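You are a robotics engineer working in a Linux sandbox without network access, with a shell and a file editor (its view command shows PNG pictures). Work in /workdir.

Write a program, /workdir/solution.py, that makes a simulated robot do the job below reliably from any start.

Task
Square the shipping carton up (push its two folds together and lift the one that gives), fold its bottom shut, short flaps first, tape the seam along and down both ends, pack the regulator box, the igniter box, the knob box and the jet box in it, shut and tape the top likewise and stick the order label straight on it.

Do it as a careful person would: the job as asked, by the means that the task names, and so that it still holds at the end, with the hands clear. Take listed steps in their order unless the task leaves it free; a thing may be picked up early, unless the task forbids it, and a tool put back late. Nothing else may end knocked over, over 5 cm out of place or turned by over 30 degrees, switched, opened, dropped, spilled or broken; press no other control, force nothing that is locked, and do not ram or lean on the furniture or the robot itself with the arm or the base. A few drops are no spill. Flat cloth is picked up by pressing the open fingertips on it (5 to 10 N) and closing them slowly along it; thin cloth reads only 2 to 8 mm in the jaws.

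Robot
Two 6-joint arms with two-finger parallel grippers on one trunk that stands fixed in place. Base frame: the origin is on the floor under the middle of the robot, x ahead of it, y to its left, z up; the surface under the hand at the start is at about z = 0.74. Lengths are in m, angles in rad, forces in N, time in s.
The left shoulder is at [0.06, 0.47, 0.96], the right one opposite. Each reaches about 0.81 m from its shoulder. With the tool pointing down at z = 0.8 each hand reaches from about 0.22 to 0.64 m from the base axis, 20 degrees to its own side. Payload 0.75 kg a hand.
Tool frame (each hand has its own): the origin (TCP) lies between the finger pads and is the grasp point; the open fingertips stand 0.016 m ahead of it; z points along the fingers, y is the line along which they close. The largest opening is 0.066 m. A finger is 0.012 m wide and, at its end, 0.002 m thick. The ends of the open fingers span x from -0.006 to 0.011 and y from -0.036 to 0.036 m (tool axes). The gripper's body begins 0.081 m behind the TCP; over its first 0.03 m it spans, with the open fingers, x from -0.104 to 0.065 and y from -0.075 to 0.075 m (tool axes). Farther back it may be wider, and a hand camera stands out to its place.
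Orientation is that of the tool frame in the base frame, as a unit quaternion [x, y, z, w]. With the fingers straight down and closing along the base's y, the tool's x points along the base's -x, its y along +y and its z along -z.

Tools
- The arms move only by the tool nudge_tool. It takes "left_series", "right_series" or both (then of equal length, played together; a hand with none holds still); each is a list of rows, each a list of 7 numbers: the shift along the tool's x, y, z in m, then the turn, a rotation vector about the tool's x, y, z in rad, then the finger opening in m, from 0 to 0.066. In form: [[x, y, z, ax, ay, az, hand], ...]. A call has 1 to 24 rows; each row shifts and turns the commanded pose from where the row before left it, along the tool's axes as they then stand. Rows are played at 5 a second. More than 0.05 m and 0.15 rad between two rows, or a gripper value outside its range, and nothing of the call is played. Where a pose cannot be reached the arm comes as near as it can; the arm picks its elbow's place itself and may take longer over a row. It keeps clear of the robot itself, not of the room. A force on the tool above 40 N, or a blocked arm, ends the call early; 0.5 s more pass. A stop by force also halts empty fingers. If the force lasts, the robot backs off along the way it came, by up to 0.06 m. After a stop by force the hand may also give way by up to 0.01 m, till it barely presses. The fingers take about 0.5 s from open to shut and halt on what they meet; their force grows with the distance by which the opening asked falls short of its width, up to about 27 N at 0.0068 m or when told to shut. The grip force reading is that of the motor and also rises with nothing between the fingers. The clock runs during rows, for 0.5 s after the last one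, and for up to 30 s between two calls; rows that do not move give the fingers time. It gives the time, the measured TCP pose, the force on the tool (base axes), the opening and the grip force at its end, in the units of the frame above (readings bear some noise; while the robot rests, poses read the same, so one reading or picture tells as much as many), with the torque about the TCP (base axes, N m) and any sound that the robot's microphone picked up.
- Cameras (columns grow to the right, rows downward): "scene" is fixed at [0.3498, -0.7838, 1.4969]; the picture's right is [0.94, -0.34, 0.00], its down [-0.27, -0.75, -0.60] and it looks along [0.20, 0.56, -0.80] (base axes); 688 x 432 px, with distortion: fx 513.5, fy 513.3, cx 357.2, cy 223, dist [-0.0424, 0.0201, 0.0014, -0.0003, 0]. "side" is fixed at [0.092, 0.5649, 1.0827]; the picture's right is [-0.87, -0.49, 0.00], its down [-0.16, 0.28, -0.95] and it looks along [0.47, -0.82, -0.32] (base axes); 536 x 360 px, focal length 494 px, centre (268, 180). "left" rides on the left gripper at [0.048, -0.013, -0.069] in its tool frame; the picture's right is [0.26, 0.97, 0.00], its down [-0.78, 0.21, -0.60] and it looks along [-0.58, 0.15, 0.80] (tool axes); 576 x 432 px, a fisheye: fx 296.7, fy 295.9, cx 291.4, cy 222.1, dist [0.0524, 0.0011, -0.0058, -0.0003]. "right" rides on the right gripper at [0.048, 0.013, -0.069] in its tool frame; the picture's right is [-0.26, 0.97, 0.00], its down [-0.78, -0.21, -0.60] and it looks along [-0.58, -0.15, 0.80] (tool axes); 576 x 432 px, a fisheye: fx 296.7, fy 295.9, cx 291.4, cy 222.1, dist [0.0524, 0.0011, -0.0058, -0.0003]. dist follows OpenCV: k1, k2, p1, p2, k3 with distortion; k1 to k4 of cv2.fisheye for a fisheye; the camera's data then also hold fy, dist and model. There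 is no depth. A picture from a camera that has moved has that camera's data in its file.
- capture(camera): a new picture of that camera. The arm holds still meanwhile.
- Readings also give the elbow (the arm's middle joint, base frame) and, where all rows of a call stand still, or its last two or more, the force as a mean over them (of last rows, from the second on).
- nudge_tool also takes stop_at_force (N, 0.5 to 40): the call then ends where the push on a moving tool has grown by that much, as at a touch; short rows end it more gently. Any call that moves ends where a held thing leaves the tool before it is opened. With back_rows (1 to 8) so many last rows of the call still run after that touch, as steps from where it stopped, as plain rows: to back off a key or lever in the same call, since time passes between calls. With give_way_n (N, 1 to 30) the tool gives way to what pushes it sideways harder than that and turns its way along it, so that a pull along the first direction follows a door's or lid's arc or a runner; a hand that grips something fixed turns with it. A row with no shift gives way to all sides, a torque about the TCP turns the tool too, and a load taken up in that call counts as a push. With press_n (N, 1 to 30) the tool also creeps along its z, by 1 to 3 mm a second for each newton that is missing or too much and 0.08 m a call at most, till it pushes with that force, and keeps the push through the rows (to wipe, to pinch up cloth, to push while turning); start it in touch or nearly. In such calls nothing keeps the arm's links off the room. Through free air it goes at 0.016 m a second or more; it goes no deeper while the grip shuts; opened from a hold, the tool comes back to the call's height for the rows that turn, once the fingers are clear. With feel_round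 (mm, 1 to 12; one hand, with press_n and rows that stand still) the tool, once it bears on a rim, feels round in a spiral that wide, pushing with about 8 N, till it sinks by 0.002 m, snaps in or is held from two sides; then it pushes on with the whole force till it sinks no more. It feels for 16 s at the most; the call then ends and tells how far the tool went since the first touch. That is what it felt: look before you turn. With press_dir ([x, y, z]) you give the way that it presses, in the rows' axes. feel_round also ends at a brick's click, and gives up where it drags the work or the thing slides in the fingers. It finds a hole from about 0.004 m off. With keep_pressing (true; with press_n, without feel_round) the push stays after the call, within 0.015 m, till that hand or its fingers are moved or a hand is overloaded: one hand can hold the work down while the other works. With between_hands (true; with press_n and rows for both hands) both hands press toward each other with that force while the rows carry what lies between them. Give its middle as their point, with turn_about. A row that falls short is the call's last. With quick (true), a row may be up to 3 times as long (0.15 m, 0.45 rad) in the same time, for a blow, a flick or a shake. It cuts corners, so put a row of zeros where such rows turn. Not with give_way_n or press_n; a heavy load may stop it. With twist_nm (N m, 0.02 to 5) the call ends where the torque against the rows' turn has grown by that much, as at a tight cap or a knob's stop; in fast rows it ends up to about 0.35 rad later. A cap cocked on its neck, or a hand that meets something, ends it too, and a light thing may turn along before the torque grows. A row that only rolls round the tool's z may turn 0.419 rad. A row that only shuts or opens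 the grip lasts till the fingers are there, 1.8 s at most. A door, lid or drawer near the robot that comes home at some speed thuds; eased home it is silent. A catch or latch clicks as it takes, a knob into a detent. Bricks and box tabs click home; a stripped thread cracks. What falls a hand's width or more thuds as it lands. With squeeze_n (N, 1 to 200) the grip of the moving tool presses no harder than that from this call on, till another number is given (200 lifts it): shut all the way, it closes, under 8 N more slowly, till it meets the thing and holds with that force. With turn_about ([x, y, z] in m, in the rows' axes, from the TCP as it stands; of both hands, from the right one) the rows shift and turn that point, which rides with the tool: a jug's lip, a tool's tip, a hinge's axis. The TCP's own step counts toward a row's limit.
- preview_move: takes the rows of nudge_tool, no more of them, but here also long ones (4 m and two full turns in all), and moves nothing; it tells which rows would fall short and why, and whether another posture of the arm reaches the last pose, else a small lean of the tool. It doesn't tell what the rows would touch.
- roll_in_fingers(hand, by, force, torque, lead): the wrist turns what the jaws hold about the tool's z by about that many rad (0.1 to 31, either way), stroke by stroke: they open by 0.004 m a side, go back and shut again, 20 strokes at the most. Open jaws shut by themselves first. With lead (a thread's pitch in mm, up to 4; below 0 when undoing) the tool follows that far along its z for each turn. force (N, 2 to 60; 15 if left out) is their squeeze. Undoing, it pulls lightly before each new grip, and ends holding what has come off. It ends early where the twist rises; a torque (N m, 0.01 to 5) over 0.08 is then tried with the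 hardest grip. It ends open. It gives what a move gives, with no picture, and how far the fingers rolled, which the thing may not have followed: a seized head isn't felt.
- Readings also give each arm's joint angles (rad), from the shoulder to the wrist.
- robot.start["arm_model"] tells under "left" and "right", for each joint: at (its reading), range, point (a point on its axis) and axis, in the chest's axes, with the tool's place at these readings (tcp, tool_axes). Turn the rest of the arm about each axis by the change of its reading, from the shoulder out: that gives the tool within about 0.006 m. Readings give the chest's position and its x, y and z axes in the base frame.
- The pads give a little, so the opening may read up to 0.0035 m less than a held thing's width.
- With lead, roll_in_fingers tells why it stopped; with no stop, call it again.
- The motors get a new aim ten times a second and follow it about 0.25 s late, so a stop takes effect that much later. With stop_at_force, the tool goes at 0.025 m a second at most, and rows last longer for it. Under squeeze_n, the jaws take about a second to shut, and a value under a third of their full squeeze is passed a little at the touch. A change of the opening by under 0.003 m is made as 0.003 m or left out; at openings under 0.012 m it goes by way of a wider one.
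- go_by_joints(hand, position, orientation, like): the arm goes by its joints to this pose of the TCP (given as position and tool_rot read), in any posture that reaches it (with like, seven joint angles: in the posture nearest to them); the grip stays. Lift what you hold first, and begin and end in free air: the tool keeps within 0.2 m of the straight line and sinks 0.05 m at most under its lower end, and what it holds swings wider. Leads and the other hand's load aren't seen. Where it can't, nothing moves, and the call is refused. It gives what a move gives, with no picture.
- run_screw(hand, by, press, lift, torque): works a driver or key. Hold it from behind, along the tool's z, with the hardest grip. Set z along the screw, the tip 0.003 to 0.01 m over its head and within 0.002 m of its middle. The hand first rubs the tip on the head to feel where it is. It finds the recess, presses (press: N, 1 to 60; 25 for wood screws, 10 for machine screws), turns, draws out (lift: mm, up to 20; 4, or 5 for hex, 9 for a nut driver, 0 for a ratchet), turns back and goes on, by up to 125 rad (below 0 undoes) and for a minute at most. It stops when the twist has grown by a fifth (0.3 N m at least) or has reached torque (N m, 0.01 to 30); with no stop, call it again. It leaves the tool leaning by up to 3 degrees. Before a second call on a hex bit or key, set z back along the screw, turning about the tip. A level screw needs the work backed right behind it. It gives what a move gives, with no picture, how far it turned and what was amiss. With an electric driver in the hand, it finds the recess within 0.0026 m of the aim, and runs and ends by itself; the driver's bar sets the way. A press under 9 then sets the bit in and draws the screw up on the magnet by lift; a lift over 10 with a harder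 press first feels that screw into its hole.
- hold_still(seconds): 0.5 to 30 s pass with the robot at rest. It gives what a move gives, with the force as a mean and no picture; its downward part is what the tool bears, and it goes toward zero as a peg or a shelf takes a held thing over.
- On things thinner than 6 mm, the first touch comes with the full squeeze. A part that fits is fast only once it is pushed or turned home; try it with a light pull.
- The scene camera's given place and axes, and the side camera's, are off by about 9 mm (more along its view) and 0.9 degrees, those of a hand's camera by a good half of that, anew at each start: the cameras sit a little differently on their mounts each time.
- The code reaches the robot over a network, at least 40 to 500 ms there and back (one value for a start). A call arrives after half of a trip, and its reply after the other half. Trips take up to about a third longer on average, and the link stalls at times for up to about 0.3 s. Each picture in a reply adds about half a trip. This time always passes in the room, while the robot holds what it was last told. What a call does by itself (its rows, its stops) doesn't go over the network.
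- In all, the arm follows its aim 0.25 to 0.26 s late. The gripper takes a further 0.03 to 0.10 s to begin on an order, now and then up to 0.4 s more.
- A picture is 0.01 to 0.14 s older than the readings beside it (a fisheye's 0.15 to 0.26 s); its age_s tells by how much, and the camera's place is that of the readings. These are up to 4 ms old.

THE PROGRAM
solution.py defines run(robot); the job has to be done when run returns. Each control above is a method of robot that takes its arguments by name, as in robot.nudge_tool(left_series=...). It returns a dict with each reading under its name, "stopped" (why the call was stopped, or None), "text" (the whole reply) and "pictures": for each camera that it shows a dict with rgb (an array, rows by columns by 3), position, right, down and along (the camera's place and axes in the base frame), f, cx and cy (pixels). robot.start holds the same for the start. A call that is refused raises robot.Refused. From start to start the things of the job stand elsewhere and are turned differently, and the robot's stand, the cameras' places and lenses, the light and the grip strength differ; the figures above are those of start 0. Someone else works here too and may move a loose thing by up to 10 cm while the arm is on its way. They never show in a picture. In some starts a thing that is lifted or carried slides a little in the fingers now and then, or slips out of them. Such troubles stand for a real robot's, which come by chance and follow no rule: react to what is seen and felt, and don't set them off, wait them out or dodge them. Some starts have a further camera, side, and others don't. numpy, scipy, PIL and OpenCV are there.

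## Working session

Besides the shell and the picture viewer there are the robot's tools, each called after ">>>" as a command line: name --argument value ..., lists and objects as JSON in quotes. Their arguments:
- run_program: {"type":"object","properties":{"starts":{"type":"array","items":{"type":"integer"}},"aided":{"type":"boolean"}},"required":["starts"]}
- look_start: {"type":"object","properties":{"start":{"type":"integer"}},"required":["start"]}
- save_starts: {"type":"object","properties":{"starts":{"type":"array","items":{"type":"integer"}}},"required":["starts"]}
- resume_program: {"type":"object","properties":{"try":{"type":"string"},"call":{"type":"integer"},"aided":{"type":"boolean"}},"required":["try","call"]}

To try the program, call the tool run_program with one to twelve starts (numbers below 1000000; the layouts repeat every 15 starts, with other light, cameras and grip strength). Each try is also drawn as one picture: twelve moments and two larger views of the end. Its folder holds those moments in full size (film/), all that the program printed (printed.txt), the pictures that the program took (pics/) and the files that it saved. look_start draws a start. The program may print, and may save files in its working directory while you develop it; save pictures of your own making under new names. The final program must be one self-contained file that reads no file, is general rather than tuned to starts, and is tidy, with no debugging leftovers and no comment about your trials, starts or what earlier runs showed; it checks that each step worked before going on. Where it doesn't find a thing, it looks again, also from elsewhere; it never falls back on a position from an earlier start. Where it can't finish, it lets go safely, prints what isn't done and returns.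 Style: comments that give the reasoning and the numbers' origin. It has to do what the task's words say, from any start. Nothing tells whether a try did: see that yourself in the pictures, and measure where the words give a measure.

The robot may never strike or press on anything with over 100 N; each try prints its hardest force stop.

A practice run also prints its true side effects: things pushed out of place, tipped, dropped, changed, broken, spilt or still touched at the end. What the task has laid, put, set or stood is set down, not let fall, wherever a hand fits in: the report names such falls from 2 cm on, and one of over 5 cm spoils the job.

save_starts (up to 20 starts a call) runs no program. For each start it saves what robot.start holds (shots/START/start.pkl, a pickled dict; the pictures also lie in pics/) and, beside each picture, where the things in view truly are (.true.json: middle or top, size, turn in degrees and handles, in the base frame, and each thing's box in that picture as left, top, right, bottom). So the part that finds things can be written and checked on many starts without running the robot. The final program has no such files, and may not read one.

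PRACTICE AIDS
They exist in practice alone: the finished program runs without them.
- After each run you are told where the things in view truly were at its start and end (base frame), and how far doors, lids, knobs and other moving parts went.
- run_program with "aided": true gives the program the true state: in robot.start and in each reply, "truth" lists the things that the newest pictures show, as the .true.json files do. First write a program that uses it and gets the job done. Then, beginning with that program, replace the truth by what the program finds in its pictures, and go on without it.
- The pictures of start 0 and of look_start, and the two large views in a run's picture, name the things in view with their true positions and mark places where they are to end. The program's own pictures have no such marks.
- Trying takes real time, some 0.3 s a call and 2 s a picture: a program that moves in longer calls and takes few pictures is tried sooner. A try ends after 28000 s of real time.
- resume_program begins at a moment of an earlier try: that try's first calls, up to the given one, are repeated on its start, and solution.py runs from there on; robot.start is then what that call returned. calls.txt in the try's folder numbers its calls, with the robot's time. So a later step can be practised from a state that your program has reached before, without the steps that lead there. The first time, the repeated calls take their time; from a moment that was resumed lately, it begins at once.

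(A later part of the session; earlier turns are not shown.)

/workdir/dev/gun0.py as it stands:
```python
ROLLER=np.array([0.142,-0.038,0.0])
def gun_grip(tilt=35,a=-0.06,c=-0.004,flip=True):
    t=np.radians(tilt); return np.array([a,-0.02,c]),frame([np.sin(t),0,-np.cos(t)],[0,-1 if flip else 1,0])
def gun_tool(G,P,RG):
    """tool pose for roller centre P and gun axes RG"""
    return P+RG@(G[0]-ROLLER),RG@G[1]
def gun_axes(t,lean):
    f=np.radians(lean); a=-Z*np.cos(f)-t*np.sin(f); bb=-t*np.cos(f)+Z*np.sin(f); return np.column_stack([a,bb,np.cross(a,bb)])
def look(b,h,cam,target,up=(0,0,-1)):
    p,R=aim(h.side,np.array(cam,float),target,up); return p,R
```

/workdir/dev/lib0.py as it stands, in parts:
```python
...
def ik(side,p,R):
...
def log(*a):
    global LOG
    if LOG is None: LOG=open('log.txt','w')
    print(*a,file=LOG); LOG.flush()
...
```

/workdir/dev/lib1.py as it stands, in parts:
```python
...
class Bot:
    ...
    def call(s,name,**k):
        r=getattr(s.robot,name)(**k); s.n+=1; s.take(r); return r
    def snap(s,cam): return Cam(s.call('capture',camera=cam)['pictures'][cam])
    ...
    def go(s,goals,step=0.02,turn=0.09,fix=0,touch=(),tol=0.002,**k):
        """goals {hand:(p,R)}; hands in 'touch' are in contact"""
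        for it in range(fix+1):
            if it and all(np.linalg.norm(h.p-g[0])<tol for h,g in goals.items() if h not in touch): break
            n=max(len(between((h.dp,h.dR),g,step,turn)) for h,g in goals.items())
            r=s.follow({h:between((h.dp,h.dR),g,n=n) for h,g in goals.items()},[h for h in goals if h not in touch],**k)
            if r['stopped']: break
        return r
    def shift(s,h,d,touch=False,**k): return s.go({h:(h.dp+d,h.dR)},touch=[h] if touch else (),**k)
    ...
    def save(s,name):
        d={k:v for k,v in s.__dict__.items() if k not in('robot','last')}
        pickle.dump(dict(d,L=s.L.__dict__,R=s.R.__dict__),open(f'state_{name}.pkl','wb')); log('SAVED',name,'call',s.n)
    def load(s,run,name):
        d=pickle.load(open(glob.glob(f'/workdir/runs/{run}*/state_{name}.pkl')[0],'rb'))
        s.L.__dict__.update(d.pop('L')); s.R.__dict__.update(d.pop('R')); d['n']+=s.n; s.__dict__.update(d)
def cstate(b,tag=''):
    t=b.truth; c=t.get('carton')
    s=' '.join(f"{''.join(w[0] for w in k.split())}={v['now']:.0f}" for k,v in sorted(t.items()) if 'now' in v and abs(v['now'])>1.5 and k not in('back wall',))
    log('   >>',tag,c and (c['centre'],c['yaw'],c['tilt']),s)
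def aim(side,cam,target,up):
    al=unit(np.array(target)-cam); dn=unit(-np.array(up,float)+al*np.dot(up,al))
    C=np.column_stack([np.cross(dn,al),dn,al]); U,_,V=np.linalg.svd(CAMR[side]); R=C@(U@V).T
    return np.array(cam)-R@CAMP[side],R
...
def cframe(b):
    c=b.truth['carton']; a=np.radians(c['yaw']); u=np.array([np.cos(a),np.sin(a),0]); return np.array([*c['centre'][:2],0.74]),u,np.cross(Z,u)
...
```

>>> run_program --starts '[8]' --aided true

```text
start 8: the program ran to its end; ended at 25 s after 16 calls; force stops 0; side effects: sp gun is still touched; picture: runs/017_start8/film.png
truly, at the start (base frame, m): shipping carton middle [0.439, -0.166, 0.742], turned -84.0 degrees; regulator box middle [0.401, 0.112, 0.759], turned -75.0 degrees; shipping carton inside top [0.395, -0.171, 0.828], turned -84.0 degrees; igniter box middle [0.501, 0.209, 0.755], turned 177.0 degrees; knob box middle [0.501, 0.091, 0.759], turned -97.0 degrees; jet box middle [0.434, 0.291, 0.753], turned -87.0 degrees; order label middle [0.668, 0.168, 0.815], turned -108.0 degrees; shipping carton left wall middle [0.436, -0.132, 0.749], turned to 2.0 degrees (shut 90.0, open 0.0); shipping carton left bottom flap middle [0.346, -0.14, 0.749], turned to 0.0 degrees (shut 90.0, open 0.0); shipping carton front bottom flap middle [0.346, -0.176, 0.742], turned to 0.0 degrees (shut 90.0, open 0.0); shipping carton left top flap middle [0.525, -0.123, 0.749], turned to 0.0 degrees (shut 90.0, open 0.0); shipping carton back wall middle [0.456, -0.336, 0.752], turned to 178.0 degrees (shut 90.0, open 0.0); shipping carton front top flap middle [0.532, -0.157, 0.742], turned to 0.0 degrees (shut 90.0, open 0.0); shipping carton back bottom flap middle [0.363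, -0.345, 0.752], turned to 0.0 degrees (shut 90.0, open 0.0); shipping carton right wall middle [0.459, -0.371, 0.745], turned to 2.0 degrees (shut 90.0, open 0.0); shipping carton right bottom flap middle [0.37, -0.379, 0.745], turned to -0.0 degrees (shut 90.0, open 0.0)
truly, at the end (base frame, m): shipping carton middle [0.439, -0.166, 0.742], turned -84.0 degrees; regulator box middle [0.401, 0.112, 0.759], turned -75.0 degrees; shipping carton inside top [0.395, -0.171, 0.828], turned -84.0 degrees; igniter box middle [0.501, 0.209, 0.755], turned 177.0 degrees; knob box middle [0.501, 0.091, 0.759], turned -97.0 degrees; jet box middle [0.434, 0.291, 0.753], turned -87.0 degrees; order label middle [0.668, 0.168, 0.815], turned -108.0 degrees; red tape gun middle [0.47, -0.401, 1.046], turned -53.0 degrees; shipping carton back wall middle [0.456, -0.336, 0.752], turned to 178.0 degrees (shut 90.0, open 0.0); shipping carton right wall middle [0.459, -0.371, 0.745], turned to 2.0 degrees (shut 90.0, open 0.0); shipping carton back top flap middle [0.549, -0.326, 0.752], turned to 0.0 degrees (shut 90.0, open 0.0); shipping carton back bottom flap middle [0.363, -0.345, 0.752], turned to 0.0 degrees (shut 90.0, open 0.0); shipping carton right top flap middle [0.549, -0.362, 0.745], turned to -0.0 degrees (shut 90.0, open 0.0); shipping carton right bottom flap middle [0.37, -0.379, 0.745], turned to -0.0 degrees (shut 90.0, open 0.0); shipping carton left bottom flap middle [0.346, -0.14, 0.749], turned to 0.0 degrees (shut 90.0, open 0.0); shipping carton left wall middle [0.436, -0.132, 0.749], turned to 2.0 degrees (shut 90.0, open 0.0)
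truly, parts that move: shipping carton left wall turns from 90 (shut) to 0 (open) degrees: 2 at the start, 2 to 2 on the way, 2 at the end; shipping carton left bottom flap turns from 90 (shut) to 0 (open) degrees: 0 at the start, 0 to 0 on the way, 0 at the end; shipping carton front bottom flap turns from 90 (shut) to 0 (open) degrees: 0 at the start, 0 to 0 on the way, 0 at the end; shipping carton left top flap turns from 90 (shut) to 0 (open) degrees: 0 at the start, 0 to 0 on the way, 0 at the end; shipping carton back wall turns from 90 (shut) to 0 (open) degrees: 178 at the start, 178 to 178 on the way, 178 at the end; shipping carton front top flap turns from 90 (shut) to 0 (open) degrees: 0 at the start, 0 to 0 on the way, 0 at the end; shipping carton back bottom flap turns from 90 (shut) to 0 (open) degrees: 0 at the start, 0 to 0 on the way, 0 at the end; shipping carton right wall turns from 90 (shut) to 0 (open) degrees: 2 at the start, 2 to 2 on the way, 2 at the end
```

```bash
cd /workdir; dev/lg . 250; dev/pm 3 0.9
```

```text
[array([-0.4695, 0.6945, 1.7183, 1.0311, 0.4915, 1.483]), array([-0.4695, 0.6945, 1.7183, -2.1105, -0.4915, -1.6586])]
1 r [0.418 -0.499 0.997] miss [-2 1 -3] [1 0 -0] F [-5 1 -2] g 66.1
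2 joints right [0.5551 -0.6289 0.879] [-0.4665 0.4436 1.6949 0.6938 0.6847 1.876] None
3 r [0.554 -0.631 0.805] miss [-5 1 -10] [1 1 -0] F [1 -0 3] g 50.2
4 r [0.56 -0.633 0.814] miss [1 -0 -1] [-0 -0 0] F [0 -1 -3] g 50.2
{'name': 'red tape gun', 'centre': [0.61, -0.595, 0.769], 'size': [0.307, 0.125, 0.058], 'yaw': 18.0, 'tilt': 0, 'foot_top_z': [0.74, 0.798], 'handles': [[0.527, -0.641, 0.769]]}
6 r [0.56 -0.632 0.765] miss [1 1 -0] [-0 0 0] F [-5 3 2] g 50.2
7 jaws ('r', 22.0, 32.0) 
{'name': 'red tape gun', 'centre': [0.611, -0.597, 0.769], 'size': [0.307, 0.125, 0.058], 'yaw': 19.0, 'tilt': 0, 'foot_top_z': [0.74, 0.798], 'handles': [[0.528, -0.644, 0.769]]}
9 r [0.557 -0.629 0.876] miss [-2 2 -9] [0 1 1] F [-0 0 -10] g 21.7
{'name': 'red tape gun', 'centre': [0.61, -0.595, 0.874], 'size': [0.307, 0.125, 0.058], 'yaw': 18.0, 'tilt': 7, 'foot_top_z': [0.826, 0.922], 'handles': [[0.527, -0.64, 0.885]]}
SAVED a call 10
[array([0.5315, -0.244 , 2.0224, -0.9677, 0.7887, 0.8577]), array([0.5315, -0.244 , 2.0224, 2.1738, -0.7887, -2.2839])]
11 r [0.555 -0.629 1.025] miss [-2 0 -0] [-0 0 -0] F [1 1 -7] g 21.7
[0.5366 -0.5769 1.0394] [array([-0.4, 0.1, 1.7, 0.7, 0.9, 2.7]), array([-0.4, 0.1, 1.7, -2.4, -0.9, -0.5])]
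[0.5366 -0.5769 1.0394] [array([-0.4, 0.1, 1.7, 0.7, 0.9, 2.7]), array([-0.4, 0.1, 1.7, -2.4, -0.9, -0.5])]
[0.5185 -0.5247 1.0535] [array([-0.3, -0.1, 1.9, -2.3, -0.7, 0])]
[0.5003 -0.4724 1.0677] [array([-0.1, -0.2, 2.1, 0.8, 0.3, -2.3]), array([-0.1, -0.2, 2.1, -2.4, -0.3, 0.8])]
[0.4822 -0.4201 1.0818] [array([0.2, -0.3, 2.2, -0.8, 0.3, -0])]
[0.464 -0.3678 1.096] [array([0.5, -0.2, 2 , -1 , 0.8, 0.9]), array([0.5, -0.2, 2 , 2.2, -0.8, -2.3])]
12 joints right [0.4667 -0.3665 1.0768] [0.531 -0.203 2.0245 -0.9553 0.7977 0.8729] None
13 r [0.466 -0.366 1.084] miss [2 2 -12] [0 2 -0] F [4 3 -4] g 21.7
14 r [0.463 -0.367 1.096] miss [-1 1 0] [0 -0 0] F [5 2 -4] g 21.7
{'name': 'red tape gun', 'centre': [0.47, -0.401, 1.046], 'size': [0.307, 0.125, 0.058], 'yaw': -53.0, 'tilt': 103, 'foot_top_z': [0.878, 1.213], 'handles': [[0.449, -0.356, 1.127]]} [0.46 -0.4071 1.0464]
SAVED b call 16
(1857, 776)
```

View /tmp/m.png

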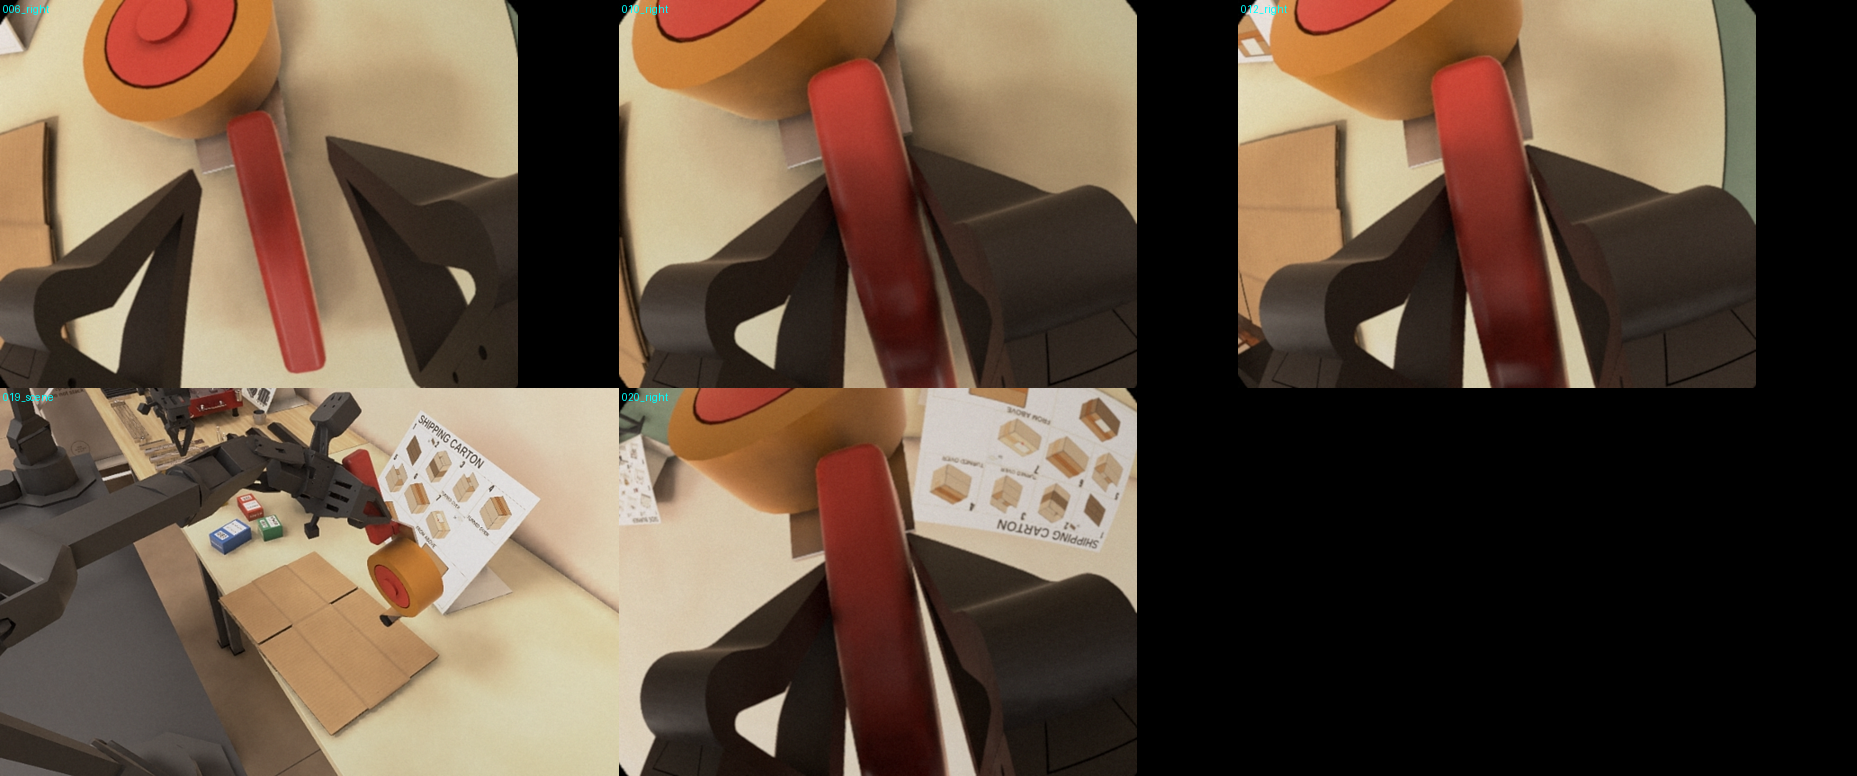

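```bash
cd /workdir/dev; cat > e8.py <<'E'
def gstate(b,P,RG):
    g=b.truth.get('red tape gun'); 
    if g: log('   gun',g['centre'],g['handles'][0],g['foot_top_z'],'err',((np.array(g['centre'])-(P-RG@ROLLER))*1000).round(),[k for k in b.truth if 'tape' in k and 'gun' not in k])
def run(robot):
    b=Bot(robot); b.load('017','b'); L,R=b.L,b.R; G=b.mem['G']
    p,Rl=aim('left',np.array([0.36,-0.17,0.87]),(0.46,-0.38,0.78),Z*-1); log(ik('left',p,Rl))
    b.go({L:(p+Y*0.05+Z*0.08,Rl)}); b.go({L:(p,Rl)})
    t=Y; RG=gun_axes(t,20); P=np.array([0.45,-0.43,0.79])
    b.go({R:gun_tool(G,P,RG)},fix=1); b.snap('left'); gstate(b,P,RG)
    for i in range(4):
        P=P-Z*0.009; b.go({R:gun_tool(G,P,RG)},touch=[R],step=0.003); gstate(b,P,RG)
    b.snap('left'); b.save('c')
    for i in range(3):
        P=P+t*0.03; b.go({R:gun_tool(G,P,RG)},touch=[R],step=0.005); gstate(b,P,RG); cstate(b)
    b.snap('left'); b.snap('scene'); b.save('d')
    for i in range(2):
        P=P+Z*0.02+t*0.01; b.go({R:gun_tool(G,P,RG)},touch=[R],step=0.005); gstate(b,P,RG); cstate(b)
    b.snap('left'); b.snap('scene')
E
./mk lib0.py cam0.py lib1.py gun0.py e8.py
```

```text
(no output)
```

>>> resume_program --try "017_start8" --call 16 --aided true

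```text
start 8: the program ran to its end; ended at 51 s after 19 calls; force stops 0; side effects: sp gun is still touched; picture: runs/018_start8/film.png
truly, at the start (base frame, m): shipping carton middle [0.439, -0.166, 0.742], turned -84.0 degrees; regulator box middle [0.401, 0.112, 0.759], turned -75.0 degrees; shipping carton inside top [0.395, -0.171, 0.828], turned -84.0 degrees; igniter box middle [0.501, 0.209, 0.755], turned 177.0 degrees; knob box middle [0.501, 0.091, 0.759], turned -97.0 degrees; jet box middle [0.434, 0.291, 0.753], turned -87.0 degrees; order label middle [0.668, 0.168, 0.815], turned -108.0 degrees; shipping carton left wall middle [0.436, -0.132, 0.749], turned to 2.0 degrees (shut 90.0, open 0.0); shipping carton left bottom flap middle [0.346, -0.14, 0.749], turned to 0.0 degrees (shut 90.0, open 0.0); shipping carton front bottom flap middle [0.346, -0.176, 0.742], turned to 0.0 degrees (shut 90.0, open 0.0); shipping carton left top flap middle [0.525, -0.123, 0.749], turned to 0.0 degrees (shut 90.0, open 0.0); shipping carton back wall middle [0.456, -0.336, 0.752], turned to 178.0 degrees (shut 90.0, open 0.0); shipping carton front top flap middle [0.532, -0.157, 0.742], turned to 0.0 degrees (shut 90.0, open 0.0); shipping carton back bottom flap middle [0.363, -0.345, 0.752], turned to 0.0 degrees (shut 90.0, open 0.0); shipping carton right wall middle [0.459, -0.371, 0.745], turned to 2.0 degrees (shut 90.0, open 0.0); shipping carton right bottom flap middle [0.37, -0.379, 0.745], turned to -0.0 degrees (shut 90.0, open 0.0)
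truly, at the end (base frame, m): shipping carton middle [0.439, -0.166, 0.742], turned -84.0 degrees; regulator box middle [0.401, 0.112, 0.759], turned -75.0 degrees; shipping carton inside top [0.395, -0.171, 0.828], turned -84.0 degrees; igniter box middle [0.501, 0.209, 0.755], turned 177.0 degrees; knob box middle [0.501, 0.091, 0.759], turned -97.0 degrees; jet box middle [0.434, 0.291, 0.753], turned -87.0 degrees; order label middle [0.668, 0.168, 0.815], turned -108.0 degrees; red tape gun middle [0.462, -0.306, 0.934], turned -55.0 degrees; shipping carton left bottom flap middle [0.346, -0.14, 0.749], turned to 0.0 degrees (shut 90.0, open 0.0); shipping carton left wall middle [0.436, -0.132, 0.749], turned to 2.0 degrees (shut 90.0, open 0.0); shipping carton front bottom flap middle [0.346, -0.176, 0.742], turned to 0.0 degrees (shut 90.0, open 0.0); shipping carton left top flap middle [0.525, -0.123, 0.749], turned to 0.0 degrees (shut 90.0, open 0.0); shipping carton front top flap middle [0.532, -0.157, 0.742], turned to 0.0 degrees (shut 90.0, open 0.0); shipping carton back wall middle [0.456, -0.336, 0.752], turned to 178.0 degrees (shut 90.0, open 0.0); shipping carton back top flap middle [0.549, -0.326, 0.752], turned to 0.0 degrees (shut 90.0, open 0.0); shipping carton right wall middle [0.459, -0.371, 0.745], turned to 2.0 degrees (shut 90.0, open 0.0)
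truly, parts that move: shipping carton left wall turns from 90 (shut) to 0 (open) degrees: 2 at the start, 2 to 2 on the way, 2 at the end; shipping carton left bottom flap turns from 90 (shut) to 0 (open) degrees: 0 at the start, 0 to 0 on the way, 0 at the end; shipping carton front bottom flap turns from 90 (shut) to 0 (open) degrees: 0 at the start, 0 to 0 on the way, 0 at the end; shipping carton left top flap turns from 90 (shut) to 0 (open) degrees: 0 at the start, 0 to 0 on the way, 0 at the end; shipping carton back wall turns from 90 (shut) to 0 (open) degrees: 178 at the start, 178 to 178 on the way, 178 at the end; shipping carton front top flap turns from 90 (shut) to 0 (open) degrees: 0 at the start, 0 to 0 on the way, 0 at the end; shipping carton back bottom flap turns from 90 (shut) to 0 (open) degrees: 0 at the start, 0 to 0 on the way, 0 at the end; shipping carton right wall turns from 90 (shut) to 0 (open) degrees: 2 at the start, 2 to 2 on the way, 2 at the end
```

```bash
cd /workdir; dev/lg . 250; dev/pm 3 0.9
```

```text
[]
UNREACHABLE left [0.3942 -0.191 0.918]
17 l [0.38 -0.111 0.951] miss [-14 80 33] [4 8 20] F [-1 2 1] g 66.1 left hand out of reach, approached as far as the arm can: row 13 (row 13: the arm is stretched; short by 0.006 m and 0.017 rad)
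UNREACHABLE left [0.3942 -0.241 0.838]
18 l [0.371 -0.12 0.907] miss [-23 121 69] [4 10 26] F [-1 1 1] g 66.1 left hand out of reach, approached as far as the arm can: row 7 (row 7: the arm is stretched; short by 0.018 m and 0.035 rad)
19 r [0.452 -0.38 0.984] miss [-2 -3 -2] [0 0 0] F [-1 -0 -2] g 21.7
20 r [0.454 -0.378 0.987] miss [0 0 1] [-0 -0 0] F [-4 -4 -4] g 21.7
 gun [0.462, -0.411, 0.935] [0.441, -0.365, 1.016] [0.768, 1.103] err [12 6 -1] []
22 r [0.454 -0.376 0.977] miss [-0 2 -0] [-0 0 0] F [-0 1 -2] g 21.7
 gun [0.462, -0.409, 0.925] [0.441, -0.364, 1.006] [0.757, 1.093] err [12 8 -2] []
23 r [0.454 -0.376 0.968] miss [0 1 0] [-0 0 0] F [-0 0 -1] g 21.7
 gun [0.462, -0.409, 0.916] [0.441, -0.364, 0.998] [0.749, 1.084] err [12 8 -2] []
24 r [0.455 -0.376 0.962] miss [1 2 3] [-0 -0 1] F [-1 -1 2] g 21.7
 gun [0.463, -0.409, 0.911] [0.442, -0.363, 0.992] [0.743, 1.079] err [13 8 2] []
25 r [0.458 -0.375 0.961] miss [4 3 11] [-1 -1 1] F [-0 0 9] g 21.7
 gun [0.467, -0.408, 0.91] [0.444, -0.362, 0.99] [0.743, 1.078] err [17 9 10] []
SAVED c call 26
27 r [0.46 -0.349 0.961] miss [6 -1 11] [-2 -1 1] F [-2 -4 6] g 21.7
 gun [0.469, -0.383, 0.911] [0.445, -0.335, 0.989] [0.743, 1.079] err [19 4 11] []
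 >> ([0.439, -0.167, 0.746], -84.0, 2) lw=2 rw=2
28 r [0.459 -0.32 0.962] miss [5 -2 12] [-2 -1 1] F [-3 -5 6] g 21.7
 gun [0.468, -0.353, 0.912] [0.443, -0.305, 0.99] [0.744, 1.079] err [18 4 12] []
 >> ([0.439, -0.167, 0.746], -84.0, 2) lw=2 rw=2
29 r [0.459 -0.29 0.962] miss [5 -2 12] [-2 -1 1] F [-3 -5 8] g 21.7
 gun [0.469, -0.324, 0.912] [0.444, -0.275, 0.989] [0.745, 1.08] err [19 3 12] []
 >> ([0.439, -0.167, 0.746], -84.0, 2) lw=2 rw=2
SAVED d call 31
32 r [0.454 -0.278 0.968] miss [0 0 -2] [-1 0 0] F [1 -0 -8] g 21.7
 gun [0.463, -0.311, 0.917] [0.439, -0.264, 0.996] [0.749, 1.085] err [13 6 -3] []
 >> ([0.439, -0.166, 0.742], -84.0, 0) lw=2 rw=2
33 r [0.454 -0.272 0.984] miss [-0 -4 -6] [-2 1 -0] F [2 -2 -12] g 21.7
 gun [0.462, -0.306, 0.934] [0.439, -0.258, 1.012] [0.766, 1.102] err [12 1 -6] []
 >> ([0.439, -0.166, 0.742], -84.0, 0) lw=2 rw=2
(1857, 1164)
```

View /tmp/m.png

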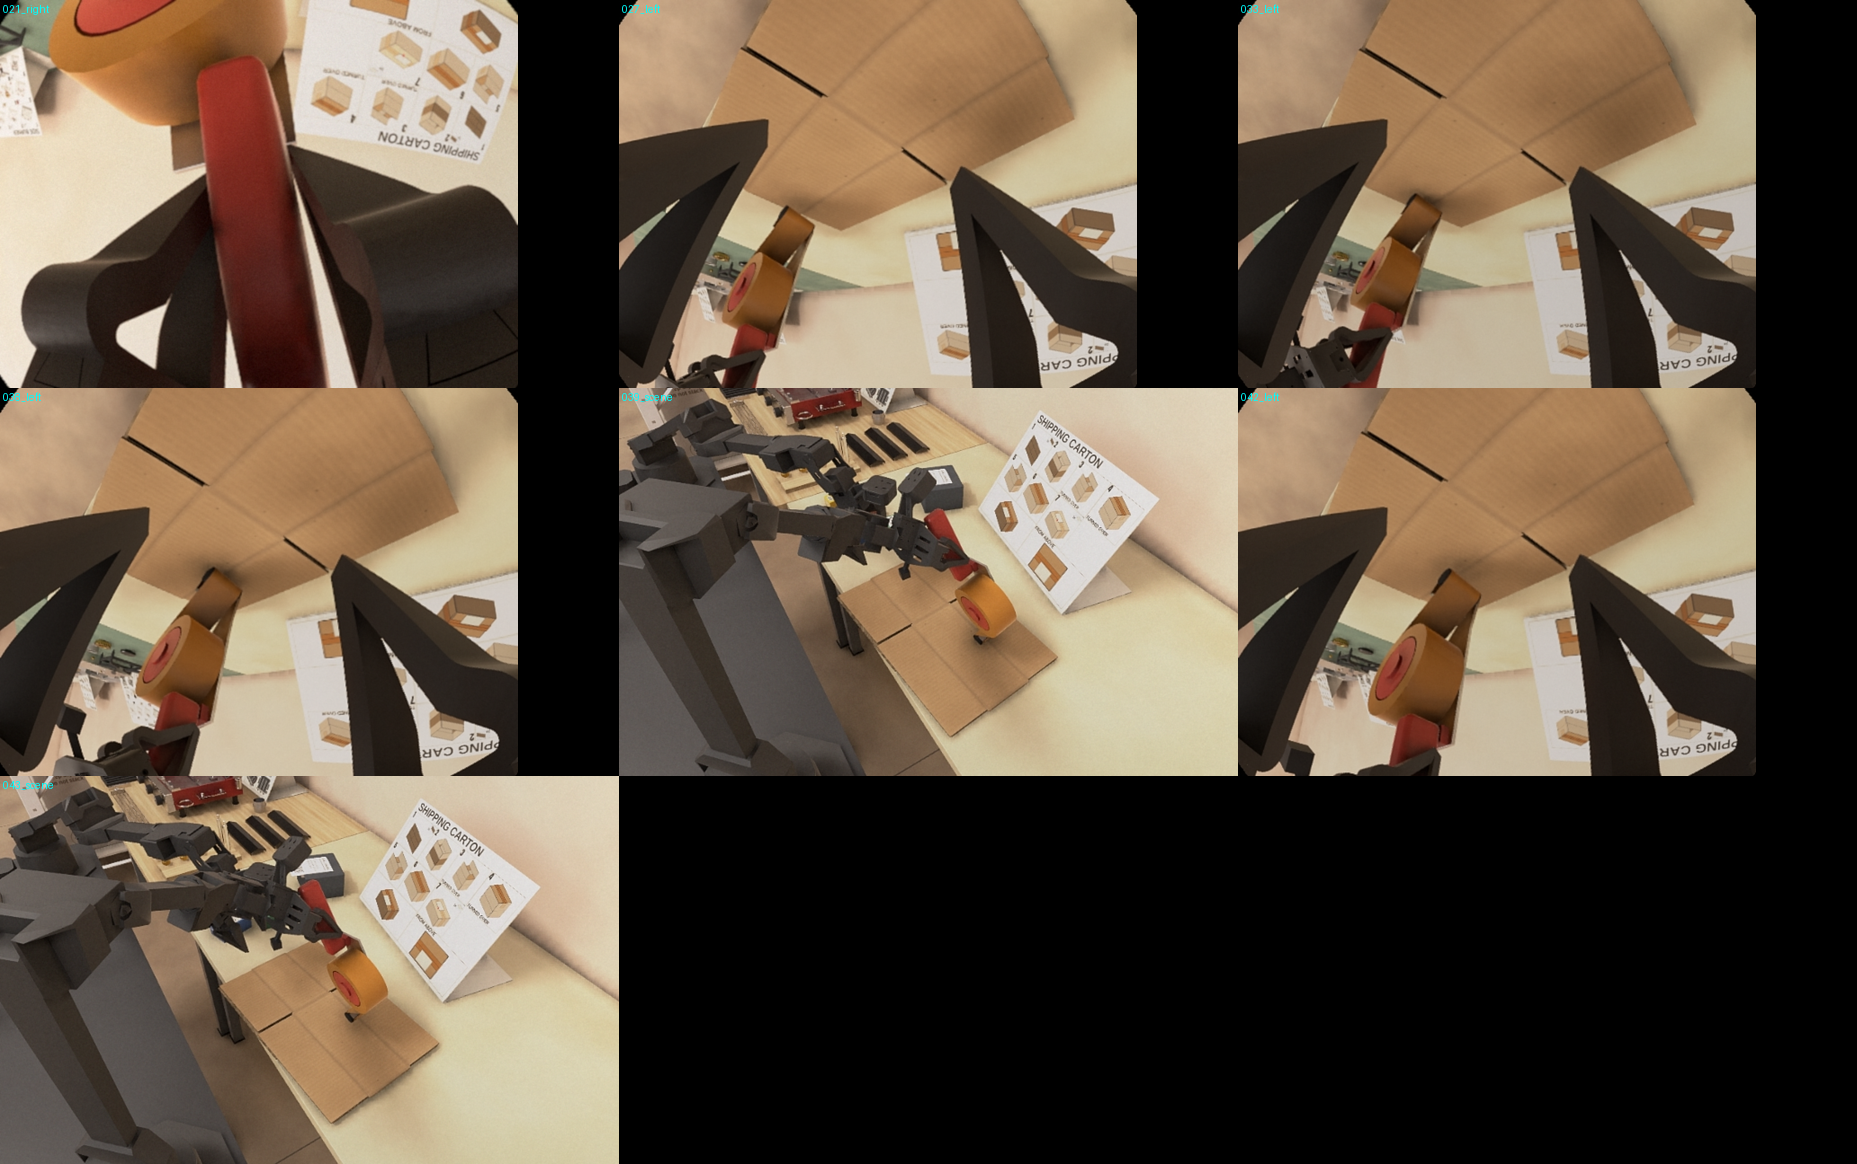

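```bash
cd /workdir/dev; cat > crop <<'E'
#!/usr/bin/env python3
# crop cols scale pattern x0 y0 x1 y1 [n]: cropped montage of the last run's pictures
import sys,glob,re,cv2,numpy as np,os
cols=int(sys.argv[1]); sc=float(sys.argv[2]); x0,y0,x1,y1=map(int,sys.argv[4:8])
d=os.environ.get('RUN') and glob.glob('/workdir/runs/'+os.environ['RUN']+'*')[0] or sorted(glob.glob('/workdir/runs/*'))[-1]
fs=[f for f in sorted(glob.glob(d+'/pics/*.png')) if '/000_' not in f and re.search(sys.argv[3],os.path.basename(f))]
if len(sys.argv)>8: fs=fs[-int(sys.argv[8]):]
ims=[]
for f in fs:
    im=cv2.resize(cv2.imread(f)[y0:y1,x0:x1],None,fx=sc,fy=sc,interpolation=cv2.INTER_CUBIC); cv2.putText(im,os.path.basename(f)[:-4],(2,12),0,0.4,(255,255,0)); ims.append(im)
while len(ims)%cols: ims.append(ims[0]*0)
m=np.vstack([np.hstack(ims[i:i+cols]) for i in range(0,len(ims),cols)]); cv2.imwrite('/tmp/m.png',m); print(m.shape)
E
chmod +x crop; cat >> gun0.py <<'E'
def gstate(b,P,RG):
    g=b.truth.get('red tape gun'); 
    if g: log('   gun',g['centre'],g['foot_top_z'],'err',((np.array(g['centre'])-(P-RG@ROLLER))*1000).round(),[k for k in b.truth if 'tape' in k and 'gun' not in k])
E
cat > e8.py <<'E'
def run(robot):
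    b=Bot(robot); b.load('017','b'); L,R=b.L,b.R; G=b.mem['G']; t=Y
    for lean,d,deep in ((0,1,0.012),(-20,1,0.012),(-38,1,0.012),(20,-1,0.012),(45,1,0.012),(10,1,0.025)):
        RG=gun_axes(t,lean); P=np.array([0.44,-0.36-d*0.03,0.79])
        b.go({R:gun_tool(G,P,RG)},fix=1)
        P[2]=0.764-deep; b.go({R:gun_tool(G,P,RG)},touch=[R],step=0.004); b.call('hold_still',seconds=2); gstate(b,P,RG)
        P=P+t*0.07*d; b.go({R:gun_tool(G,P,RG)},touch=[R],step=0.005); gstate(b,P,RG)
        P[2]=0.79; b.go({R:gun_tool(G,P,RG)},touch=[R],step=0.005); b.snap('scene'); cstate(b)
E
./mk lib0.py cam0.py lib1.py gun0.py e8.py
```

```text
(no output)
```

>>> resume_program --try "017_start8" --call 16 --aided true

```text
start 8: the program ran to its end; ended at 116 s after 41 calls; force stops 0; side effects: sp gun is still touched; picture: runs/019_start8/film.png
truly, at the start (base frame, m): shipping carton middle [0.439, -0.166, 0.742], turned -84.0 degrees; regulator box middle [0.401, 0.112, 0.759], turned -75.0 degrees; shipping carton inside top [0.395, -0.171, 0.828], turned -84.0 degrees; igniter box middle [0.501, 0.209, 0.755], turned 177.0 degrees; knob box middle [0.501, 0.091, 0.759], turned -97.0 degrees; jet box middle [0.434, 0.291, 0.753], turned -87.0 degrees; order label middle [0.668, 0.168, 0.815], turned -108.0 degrees; shipping carton left wall middle [0.436, -0.132, 0.749], turned to 2.0 degrees (shut 90.0, open 0.0); shipping carton left bottom flap middle [0.346, -0.14, 0.749], turned to 0.0 degrees (shut 90.0, open 0.0); shipping carton front bottom flap middle [0.346, -0.176, 0.742], turned to 0.0 degrees (shut 90.0, open 0.0); shipping carton left top flap middle [0.525, -0.123, 0.749], turned to 0.0 degrees (shut 90.0, open 0.0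); shipping carton back wall middle [0.456, -0.336, 0.752], turned to 178.0 degrees (shut 90.0, open 0.0); shipping carton front top flap middle [0.532, -0.157, 0.742], turned to 0.0 degrees (shut 90.0, open 0.0); shipping carton back bottom flap middle [0.363, -0.345, 0.752], turned to 0.0 degrees (shut 90.0, open 0.0); shipping carton right wall middle [0.459, -0.371, 0.745], turned to 2.0 degrees (shut 90.0, open 0.0); shipping carton right bottom flap middle [0.37, -0.379, 0.745], turned to -0.0 degrees (shut 90.0, open 0.0)
truly, at the end (base frame, m): shipping carton middle [0.439, -0.166, 0.742], turned -84.0 degrees; regulator box middle [0.401, 0.112, 0.759], turned -75.0 degrees; shipping carton inside top [0.395, -0.171, 0.829], turned -84.0 degrees; igniter box middle [0.501, 0.209, 0.755], turned 177.0 degrees; knob box middle [0.501, 0.091, 0.759], turned -97.0 degrees; jet box middle [0.434, 0.291, 0.753], turned -87.0 degrees; order label middle [0.668, 0.168, 0.815], turned -108.0 degrees; red tape gun middle [0.457, -0.328, 0.935], turned -27.0 degrees; shipping carton back wall middle [0.456, -0.335, 0.752], turned to 178.0 degrees (shut 90.0, open 0.0); shipping carton right wall middle [0.459, -0.371, 0.745], turned to 2.0 degrees (shut 90.0, open 0.0); shipping carton back bottom flap middle [0.363, -0.345, 0.752], turned to 0.0 degrees (shut 90.0, open 0.0); shipping carton back top flap middle [0.549, -0.326, 0.752], turned to 0.0 degrees (shut 90.0, open 0.0); shipping carton right bottom flap middle [0.37, -0.379, 0.745], turned to -0.0 degrees (shut 90.0, open 0.0); shipping carton right top flap middle [0.549, -0.362, 0.745], turned to 0.1 degrees (shut 90.0, open 0.0); shipping carton left wall middle [0.436, -0.131, 0.749], turned to 2.0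 degrees (shut 90.0, open 0.0); shipping carton front bottom flap middle [0.346, -0.176, 0.742], turned to -0.0 degrees (shut 90.0, open 0.0)
truly, parts that move: shipping carton left wall turns from 90 (shut) to 0 (open) degrees: 2 at the start, 2 to 2 on the way, 2 at the end; shipping carton left bottom flap turns from 90 (shut) to 0 (open) degrees: 0 at the start, 0 to 0 on the way, 0 at the end; shipping carton front bottom flap turns from 90 (shut) to 0 (open) degrees: 0 at the start, 0 to 0 on the way, -0 at the end; shipping carton left top flap turns from 90 (shut) to 0 (open) degrees: 0 at the start, 0 to 0 on the way, 0 at the end; shipping carton back wall turns from 90 (shut) to 0 (open) degrees: 178 at the start, 178 to 178 on the way, 178 at the end; shipping carton front top flap turns from 90 (shut) to 0 (open) degrees: 0 at the start, 0 to 0 on the way, 0 at the end; shipping carton back bottom flap turns from 90 (shut) to 0 (open) degrees: 0 at the start, 0 to 0 on the way, 0 at the end; shipping carton right wall turns from 90 (shut) to 0 (open) degrees: 2 at the start, 2 to 2 on the way, 2 at the end
```

```bash
cd /workdir; dev/lg . 150; dev/crop 3 1.6 scene 230 170 480 370
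```

```text
17 r [0.444 -0.411 0.99] miss [-0 -3 -2] [-0 0 0] F [-2 1 -2] g 21.7
18 r [0.444 -0.407 0.991] miss [-0 1 -1] [-0 0 0] F [2 -1 -6] g 21.7
19 r [0.445 -0.409 0.962] miss [1 -1 8] [1 -1 -0] F [-0 -2 6] g 21.7
 gun [0.454, -0.422, 0.901] [0.742, 1.059] err [14 6 7] []
21 r [0.447 -0.34 0.964] miss [3 -2 10] [0 -1 -0] F [-3 -4 4] g 21.7
 gun [0.456, -0.351, 0.904] [0.745, 1.062] err [16 7 10] []
22 r [0.444 -0.338 0.991] miss [1 0 -1] [-0 -0 0] F [1 -1 -9] g 21.7
 >> ([0.439, -0.166, 0.742], -84.0, 0) lw=2 rw=2
JUMP right [0.1373 -0.2744 2.4519 -0.0514 -0.0097 0.293] [0.2479 -0.2661 2.4299 -1.4456 0.1193 1.7086]
JUMP right [0.0234 -0.2719 2.4656 -1.3439 -0.1259 1.561] [0.1373 -0.2744 2.4519 -0.0514 -0.0097 0.293]
24 r [0.444 -0.476 0.976] miss [0 0 2] [0 -0 1] F [-4 2 -2] g 21.7
25 r [0.445 -0.477 0.973] miss [1 -1 -1] [0 0 -0] F [1 1 -3] g 21.7
26 r [0.445 -0.474 0.938] miss [1 2 3] [1 -0 -0] F [0 0 2] g 21.7
 gun [0.453, -0.466, 0.875] [0.707, 1.043] err [13 8 3] []
28 r [0.446 -0.407 0.939] miss [2 -1 3] [1 -0 -1] F [-4 -2 1] g 21.7
 gun [0.454, -0.398, 0.876] [0.708, 1.045] err [14 6 4] []
29 r [0.444 -0.406 0.972] miss [-1 -0 -2] [-1 0 -0] F [2 -2 -6] g 21.7
 >> ([0.439, -0.166, 0.742], -84.0, 0) rw=2
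31 r [0.444 -0.527 0.938] miss [0 2 0] [-0 0 0] F [-3 4 -2] g 21.7
32 r [0.444 -0.528 0.901] miss [1 1 1] [0 -0 0] F [2 1 -2] g 21.7
 gun [0.45, -0.502, 0.841] [0.681, 1.002] err [10 5 0] []
34 r [0.445 -0.46 0.901] miss [1 -2 1] [0 0 -1] F [5 -3 -8] g 21.7
 gun [0.452, -0.433, 0.842] [0.682, 1.002] err [12 4 1] []
35 r [0.444 -0.459 0.936] miss [-1 -0 -2] [-0 0 0] F [-0 -1 -9] g 21.7
 >> ([0.439, -0.166, 0.742], -84.0, 0) lw=2
JUMP right [0.2631 -0.1907 2.4759 0.5887 -0.1457 -0.2375] [0.1576 -0.1878 2.5028 -0.3045 -0.1768 0.657]
JUMP right [0.3637 -0.1824 2.4416 1.2489 -0.2206 -0.9041] [0.2631 -0.1907 2.4759 0.5887 -0.1457 -0.2375]
37 r [0.444 -0.283 0.984] miss [1 -5 -2] [-0 -0 -1] F [-4 -5 -4] g 21.7
38 r [0.444 -0.277 0.984] miss [0 1 -2] [-0 0 0] F [1 1 -8] g 21.7
39 r [0.448 -0.275 0.964] miss [5 3 16] [-1 -2 1] F [-1 1 12] g 21.7
 gun [0.459, -0.306, 0.913] [0.746, 1.081] err [19 11 15] []
41 r [0.448 -0.345 0.962] miss [4 3 14] [1 -2 1] F [4 3 3] g 21.7
 gun [0.458, -0.376, 0.911] [0.744, 1.078] err [18 11 13] []
42 r [0.445 -0.348 0.986] miss [1 0 0] [0 -0 -0] F [1 1 -9] g 21.7
 >> ([0.439, -0.166, 0.742], -84.0, 0) lw=2 rw=2
44 r [0.443 -0.259 0.948] miss [-1 1 3] [1 -0 -0] F [-3 -5 -4] g 21.7
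45 r [0.445 -0.26 0.946] miss [1 -0 1] [-0 -0 0] F [-4 -4 -3] g 21.7
46 r [0.449 -0.26 0.917] miss [5 -1 9] [-4 -0 2] F [-1 1 8] g 22.0
 gun [0.459, -0.312, 0.891] [0.742, 1.039] err [19 4 12] []
48 r [0.449 -0.192 0.915] miss [5 -3 8] [-3 -0 1] F [-3 -7 5] g 22.4
 gun [0.459, -0.244, 0.891] [0.744, 1.037] err [19 2 12] []
49 r [0.444 -0.19 0.941] miss [1 -1 -5] [-1 0 -0] F [1 -1 -9] g 21.7
 >> ([0.439, -0.166, 0.742], -84.0, 0) lw=2
51 r [0.446 -0.372 0.988] miss [2 1 -4] [-0 1 0] F [5 5 -4] g 21.7
52 r [0.444 -0.371 0.992] miss [-0 1 -0] [0 0 0] F [5 3 -5] g 21.7
53 r [0.45 -0.373 0.961] miss [6 -0 20] [-0 -3 -0] F [-0 -1 14] g 21.7
 gun [0.465, -0.396, 0.906] [0.744, 1.067] err [25 7 21] []
55 r [0.453 -0.306 0.963] miss [9 -3 22] [-1 -3 0] F [-3 -6 12] g 21.7
 gun [0.468, -0.328, 0.908] [0.746, 1.07] err [28 5 23] []
56 r [0.445 -0.304 0.991] miss [1 -2 -1] [-0 -0 -0] F [2 0 -9] g 21.7
 >> ([0.439, -0.166, 0.742], -84.0, 0) lw=2 rw=2
(640, 1200, 3)
```

View /tmp/m.png

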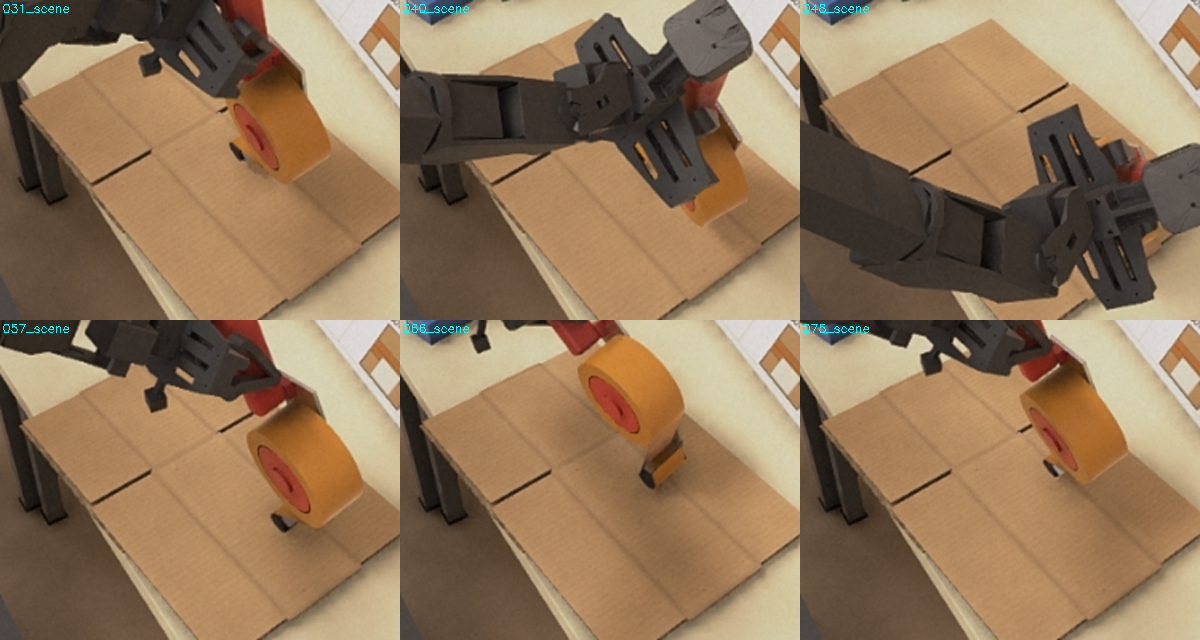

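```bash
cd /workdir/dev; cat > e8.py <<'E'
def run(robot):
    b=Bot(robot); b.load('017','b'); L,R=b.L,b.R; G=b.mem['G']; b.snap('scene')
    O,u,v=cframe(b); W=O-u*0.035
    b.shift(L,Y*0.2)
    for P,t,lean,d in ((W+v*0.02,-v,10,0.1),(W+v*0.08,-v,-15,0.09),(O+u*0.27+v*0.115,-u,10,0.15),(O+u*0.2+v*0.115,-u,10,0.15)):
        RG=gun_axes(t,lean); P=P+RG[:,2]*0.013; P[2]=0.79
        b.go({R:gun_tool(G,P,RG)},fix=1)
        P[2]=0.748; b.go({R:gun_tool(G,P,RG)},touch=[R],step=0.004); gstate(b,P,RG)
        P=P+t*d; b.go({R:gun_tool(G,P,RG)},touch=[R],step=0.005); gstate(b,P,RG)
        P[2]=0.79; b.go({R:gun_tool(G,P,RG)},touch=[R],step=0.005); b.snap('scene'); cstate(b)
E
./mk lib0.py cam0.py lib1.py gun0.py e8.py
```

```text
(no output)
```

>>> resume_program --try "017_start8" --call 16 --aided true

```text
start 8: the program ran to its end; ended at 94 s after 28 calls; force stops 0; side effects: sp gun is still touched; picture: runs/020_start8/film.png
truly, at the start (base frame, m): shipping carton middle [0.439, -0.166, 0.742], turned -84.0 degrees; regulator box middle [0.401, 0.112, 0.759], turned -75.0 degrees; shipping carton inside top [0.395, -0.171, 0.828], turned -84.0 degrees; igniter box middle [0.501, 0.209, 0.755], turned 177.0 degrees; knob box middle [0.501, 0.091, 0.759], turned -97.0 degrees; jet box middle [0.434, 0.291, 0.753], turned -87.0 degrees; order label middle [0.668, 0.168, 0.815], turned -108.0 degrees; shipping carton left wall middle [0.436, -0.132, 0.749], turned to 2.0 degrees (shut 90.0, open 0.0); shipping carton left bottom flap middle [0.346, -0.14, 0.749], turned to 0.0 degrees (shut 90.0, open 0.0); shipping carton front bottom flap middle [0.346, -0.176, 0.742], turned to 0.0 degrees (shut 90.0, open 0.0); shipping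 carton left top flap middle [0.525, -0.123, 0.749], turned to 0.0 degrees (shut 90.0, open 0.0); shipping carton back wall middle [0.456, -0.336, 0.752], turned to 178.0 degrees (shut 90.0, open 0.0); shipping carton front top flap middle [0.532, -0.157, 0.742], turned to 0.0 degrees (shut 90.0, open 0.0); shipping carton back bottom flap middle [0.363, -0.345, 0.752], turned to 0.0 degrees (shut 90.0, open 0.0); shipping carton right wall middle [0.459, -0.371, 0.745], turned to 2.0 degrees (shut 90.0, open 0.0); shipping carton right bottom flap middle [0.37, -0.379, 0.745], turned to -0.0 degrees (shut 90.0, open 0.0)
truly, at the end (base frame, m): shipping carton middle [0.436, -0.164, 0.742], turned -89.0 degrees; regulator box middle [0.401, 0.112, 0.759], turned -75.0 degrees; shipping carton inside top [0.392, -0.165, 0.828], turned -89.0 degrees; igniter box middle [0.501, 0.209, 0.755], turned 177.0 degrees; knob box middle [0.501, 0.091, 0.759], turned -97.0 degrees; jet box middle [0.434, 0.291, 0.753], turned -87.0 degrees; order label middle [0.668, 0.168, 0.815], turned -108.0 degrees; red tape gun middle [0.56, -0.209, 0.931], turned -19.0 degrees; shipping carton left top flap middle [0.525, -0.127, 0.748], turned to 0.2 degrees (shut 90.0, open 0.0); shipping carton front top flap middle [0.53, -0.162, 0.742], turned to 0.0 degrees (shut 90.0, open 0.0); shipping carton left wall middle [0.435, -0.129, 0.749], turned to 2.0 degrees (shut 90.0, open 0.0); shipping carton back top flap middle [0.534, -0.332, 0.751], turned to 0.1 degrees (shut 90.0, open 0.0); shipping carton back wall middle [0.441, -0.334, 0.752], turned to 178.0 degrees (shut 90.0, open 0.0); shipping carton right top flap middle [0.531, -0.367, 0.745], turned to 0.0 degrees (shut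 90.0, open 0.0); leaflet middle [0.82, -0.169, 0.873], turned -100.0 degrees; shipping carton left bottom flap middle [0.345, -0.131, 0.748], turned to 0.3 degrees (shut 90.0, open 0.0)
truly, parts that move: shipping carton left wall turns from 90 (shut) to 0 (open) degrees: 2 at the start, 2 to 2 on the way, 2 at the end; shipping carton left bottom flap turns from 90 (shut) to 0 (open) degrees: 0 at the start, 0 to 0.3 on the way, 0.3 at the end; shipping carton front bottom flap turns from 90 (shut) to 0 (open) degrees: 0 at the start, 0 to 0 on the way, 0 at the end; shipping carton left top flap turns from 90 (shut) to 0 (open) degrees: 0 at the start, 0 to 0.2 on the way, 0.2 at the end; shipping carton back wall turns from 90 (shut) to 0 (open) degrees: 178 at the start, 178 to 178 on the way, 178 at the end; shipping carton front top flap turns from 90 (shut) to 0 (open) degrees: 0 at the start, 0 to 0 on the way, 0 at the end; shipping carton back bottom flap turns from 90 (shut) to 0 (open) degrees: 0 at the start, 0 to 0 on the way, 0 at the end; shipping carton right wall turns from 90 (shut) to 0 (open) degrees: 2 at the start, 2 to 2 on the way, 2 at the end
```

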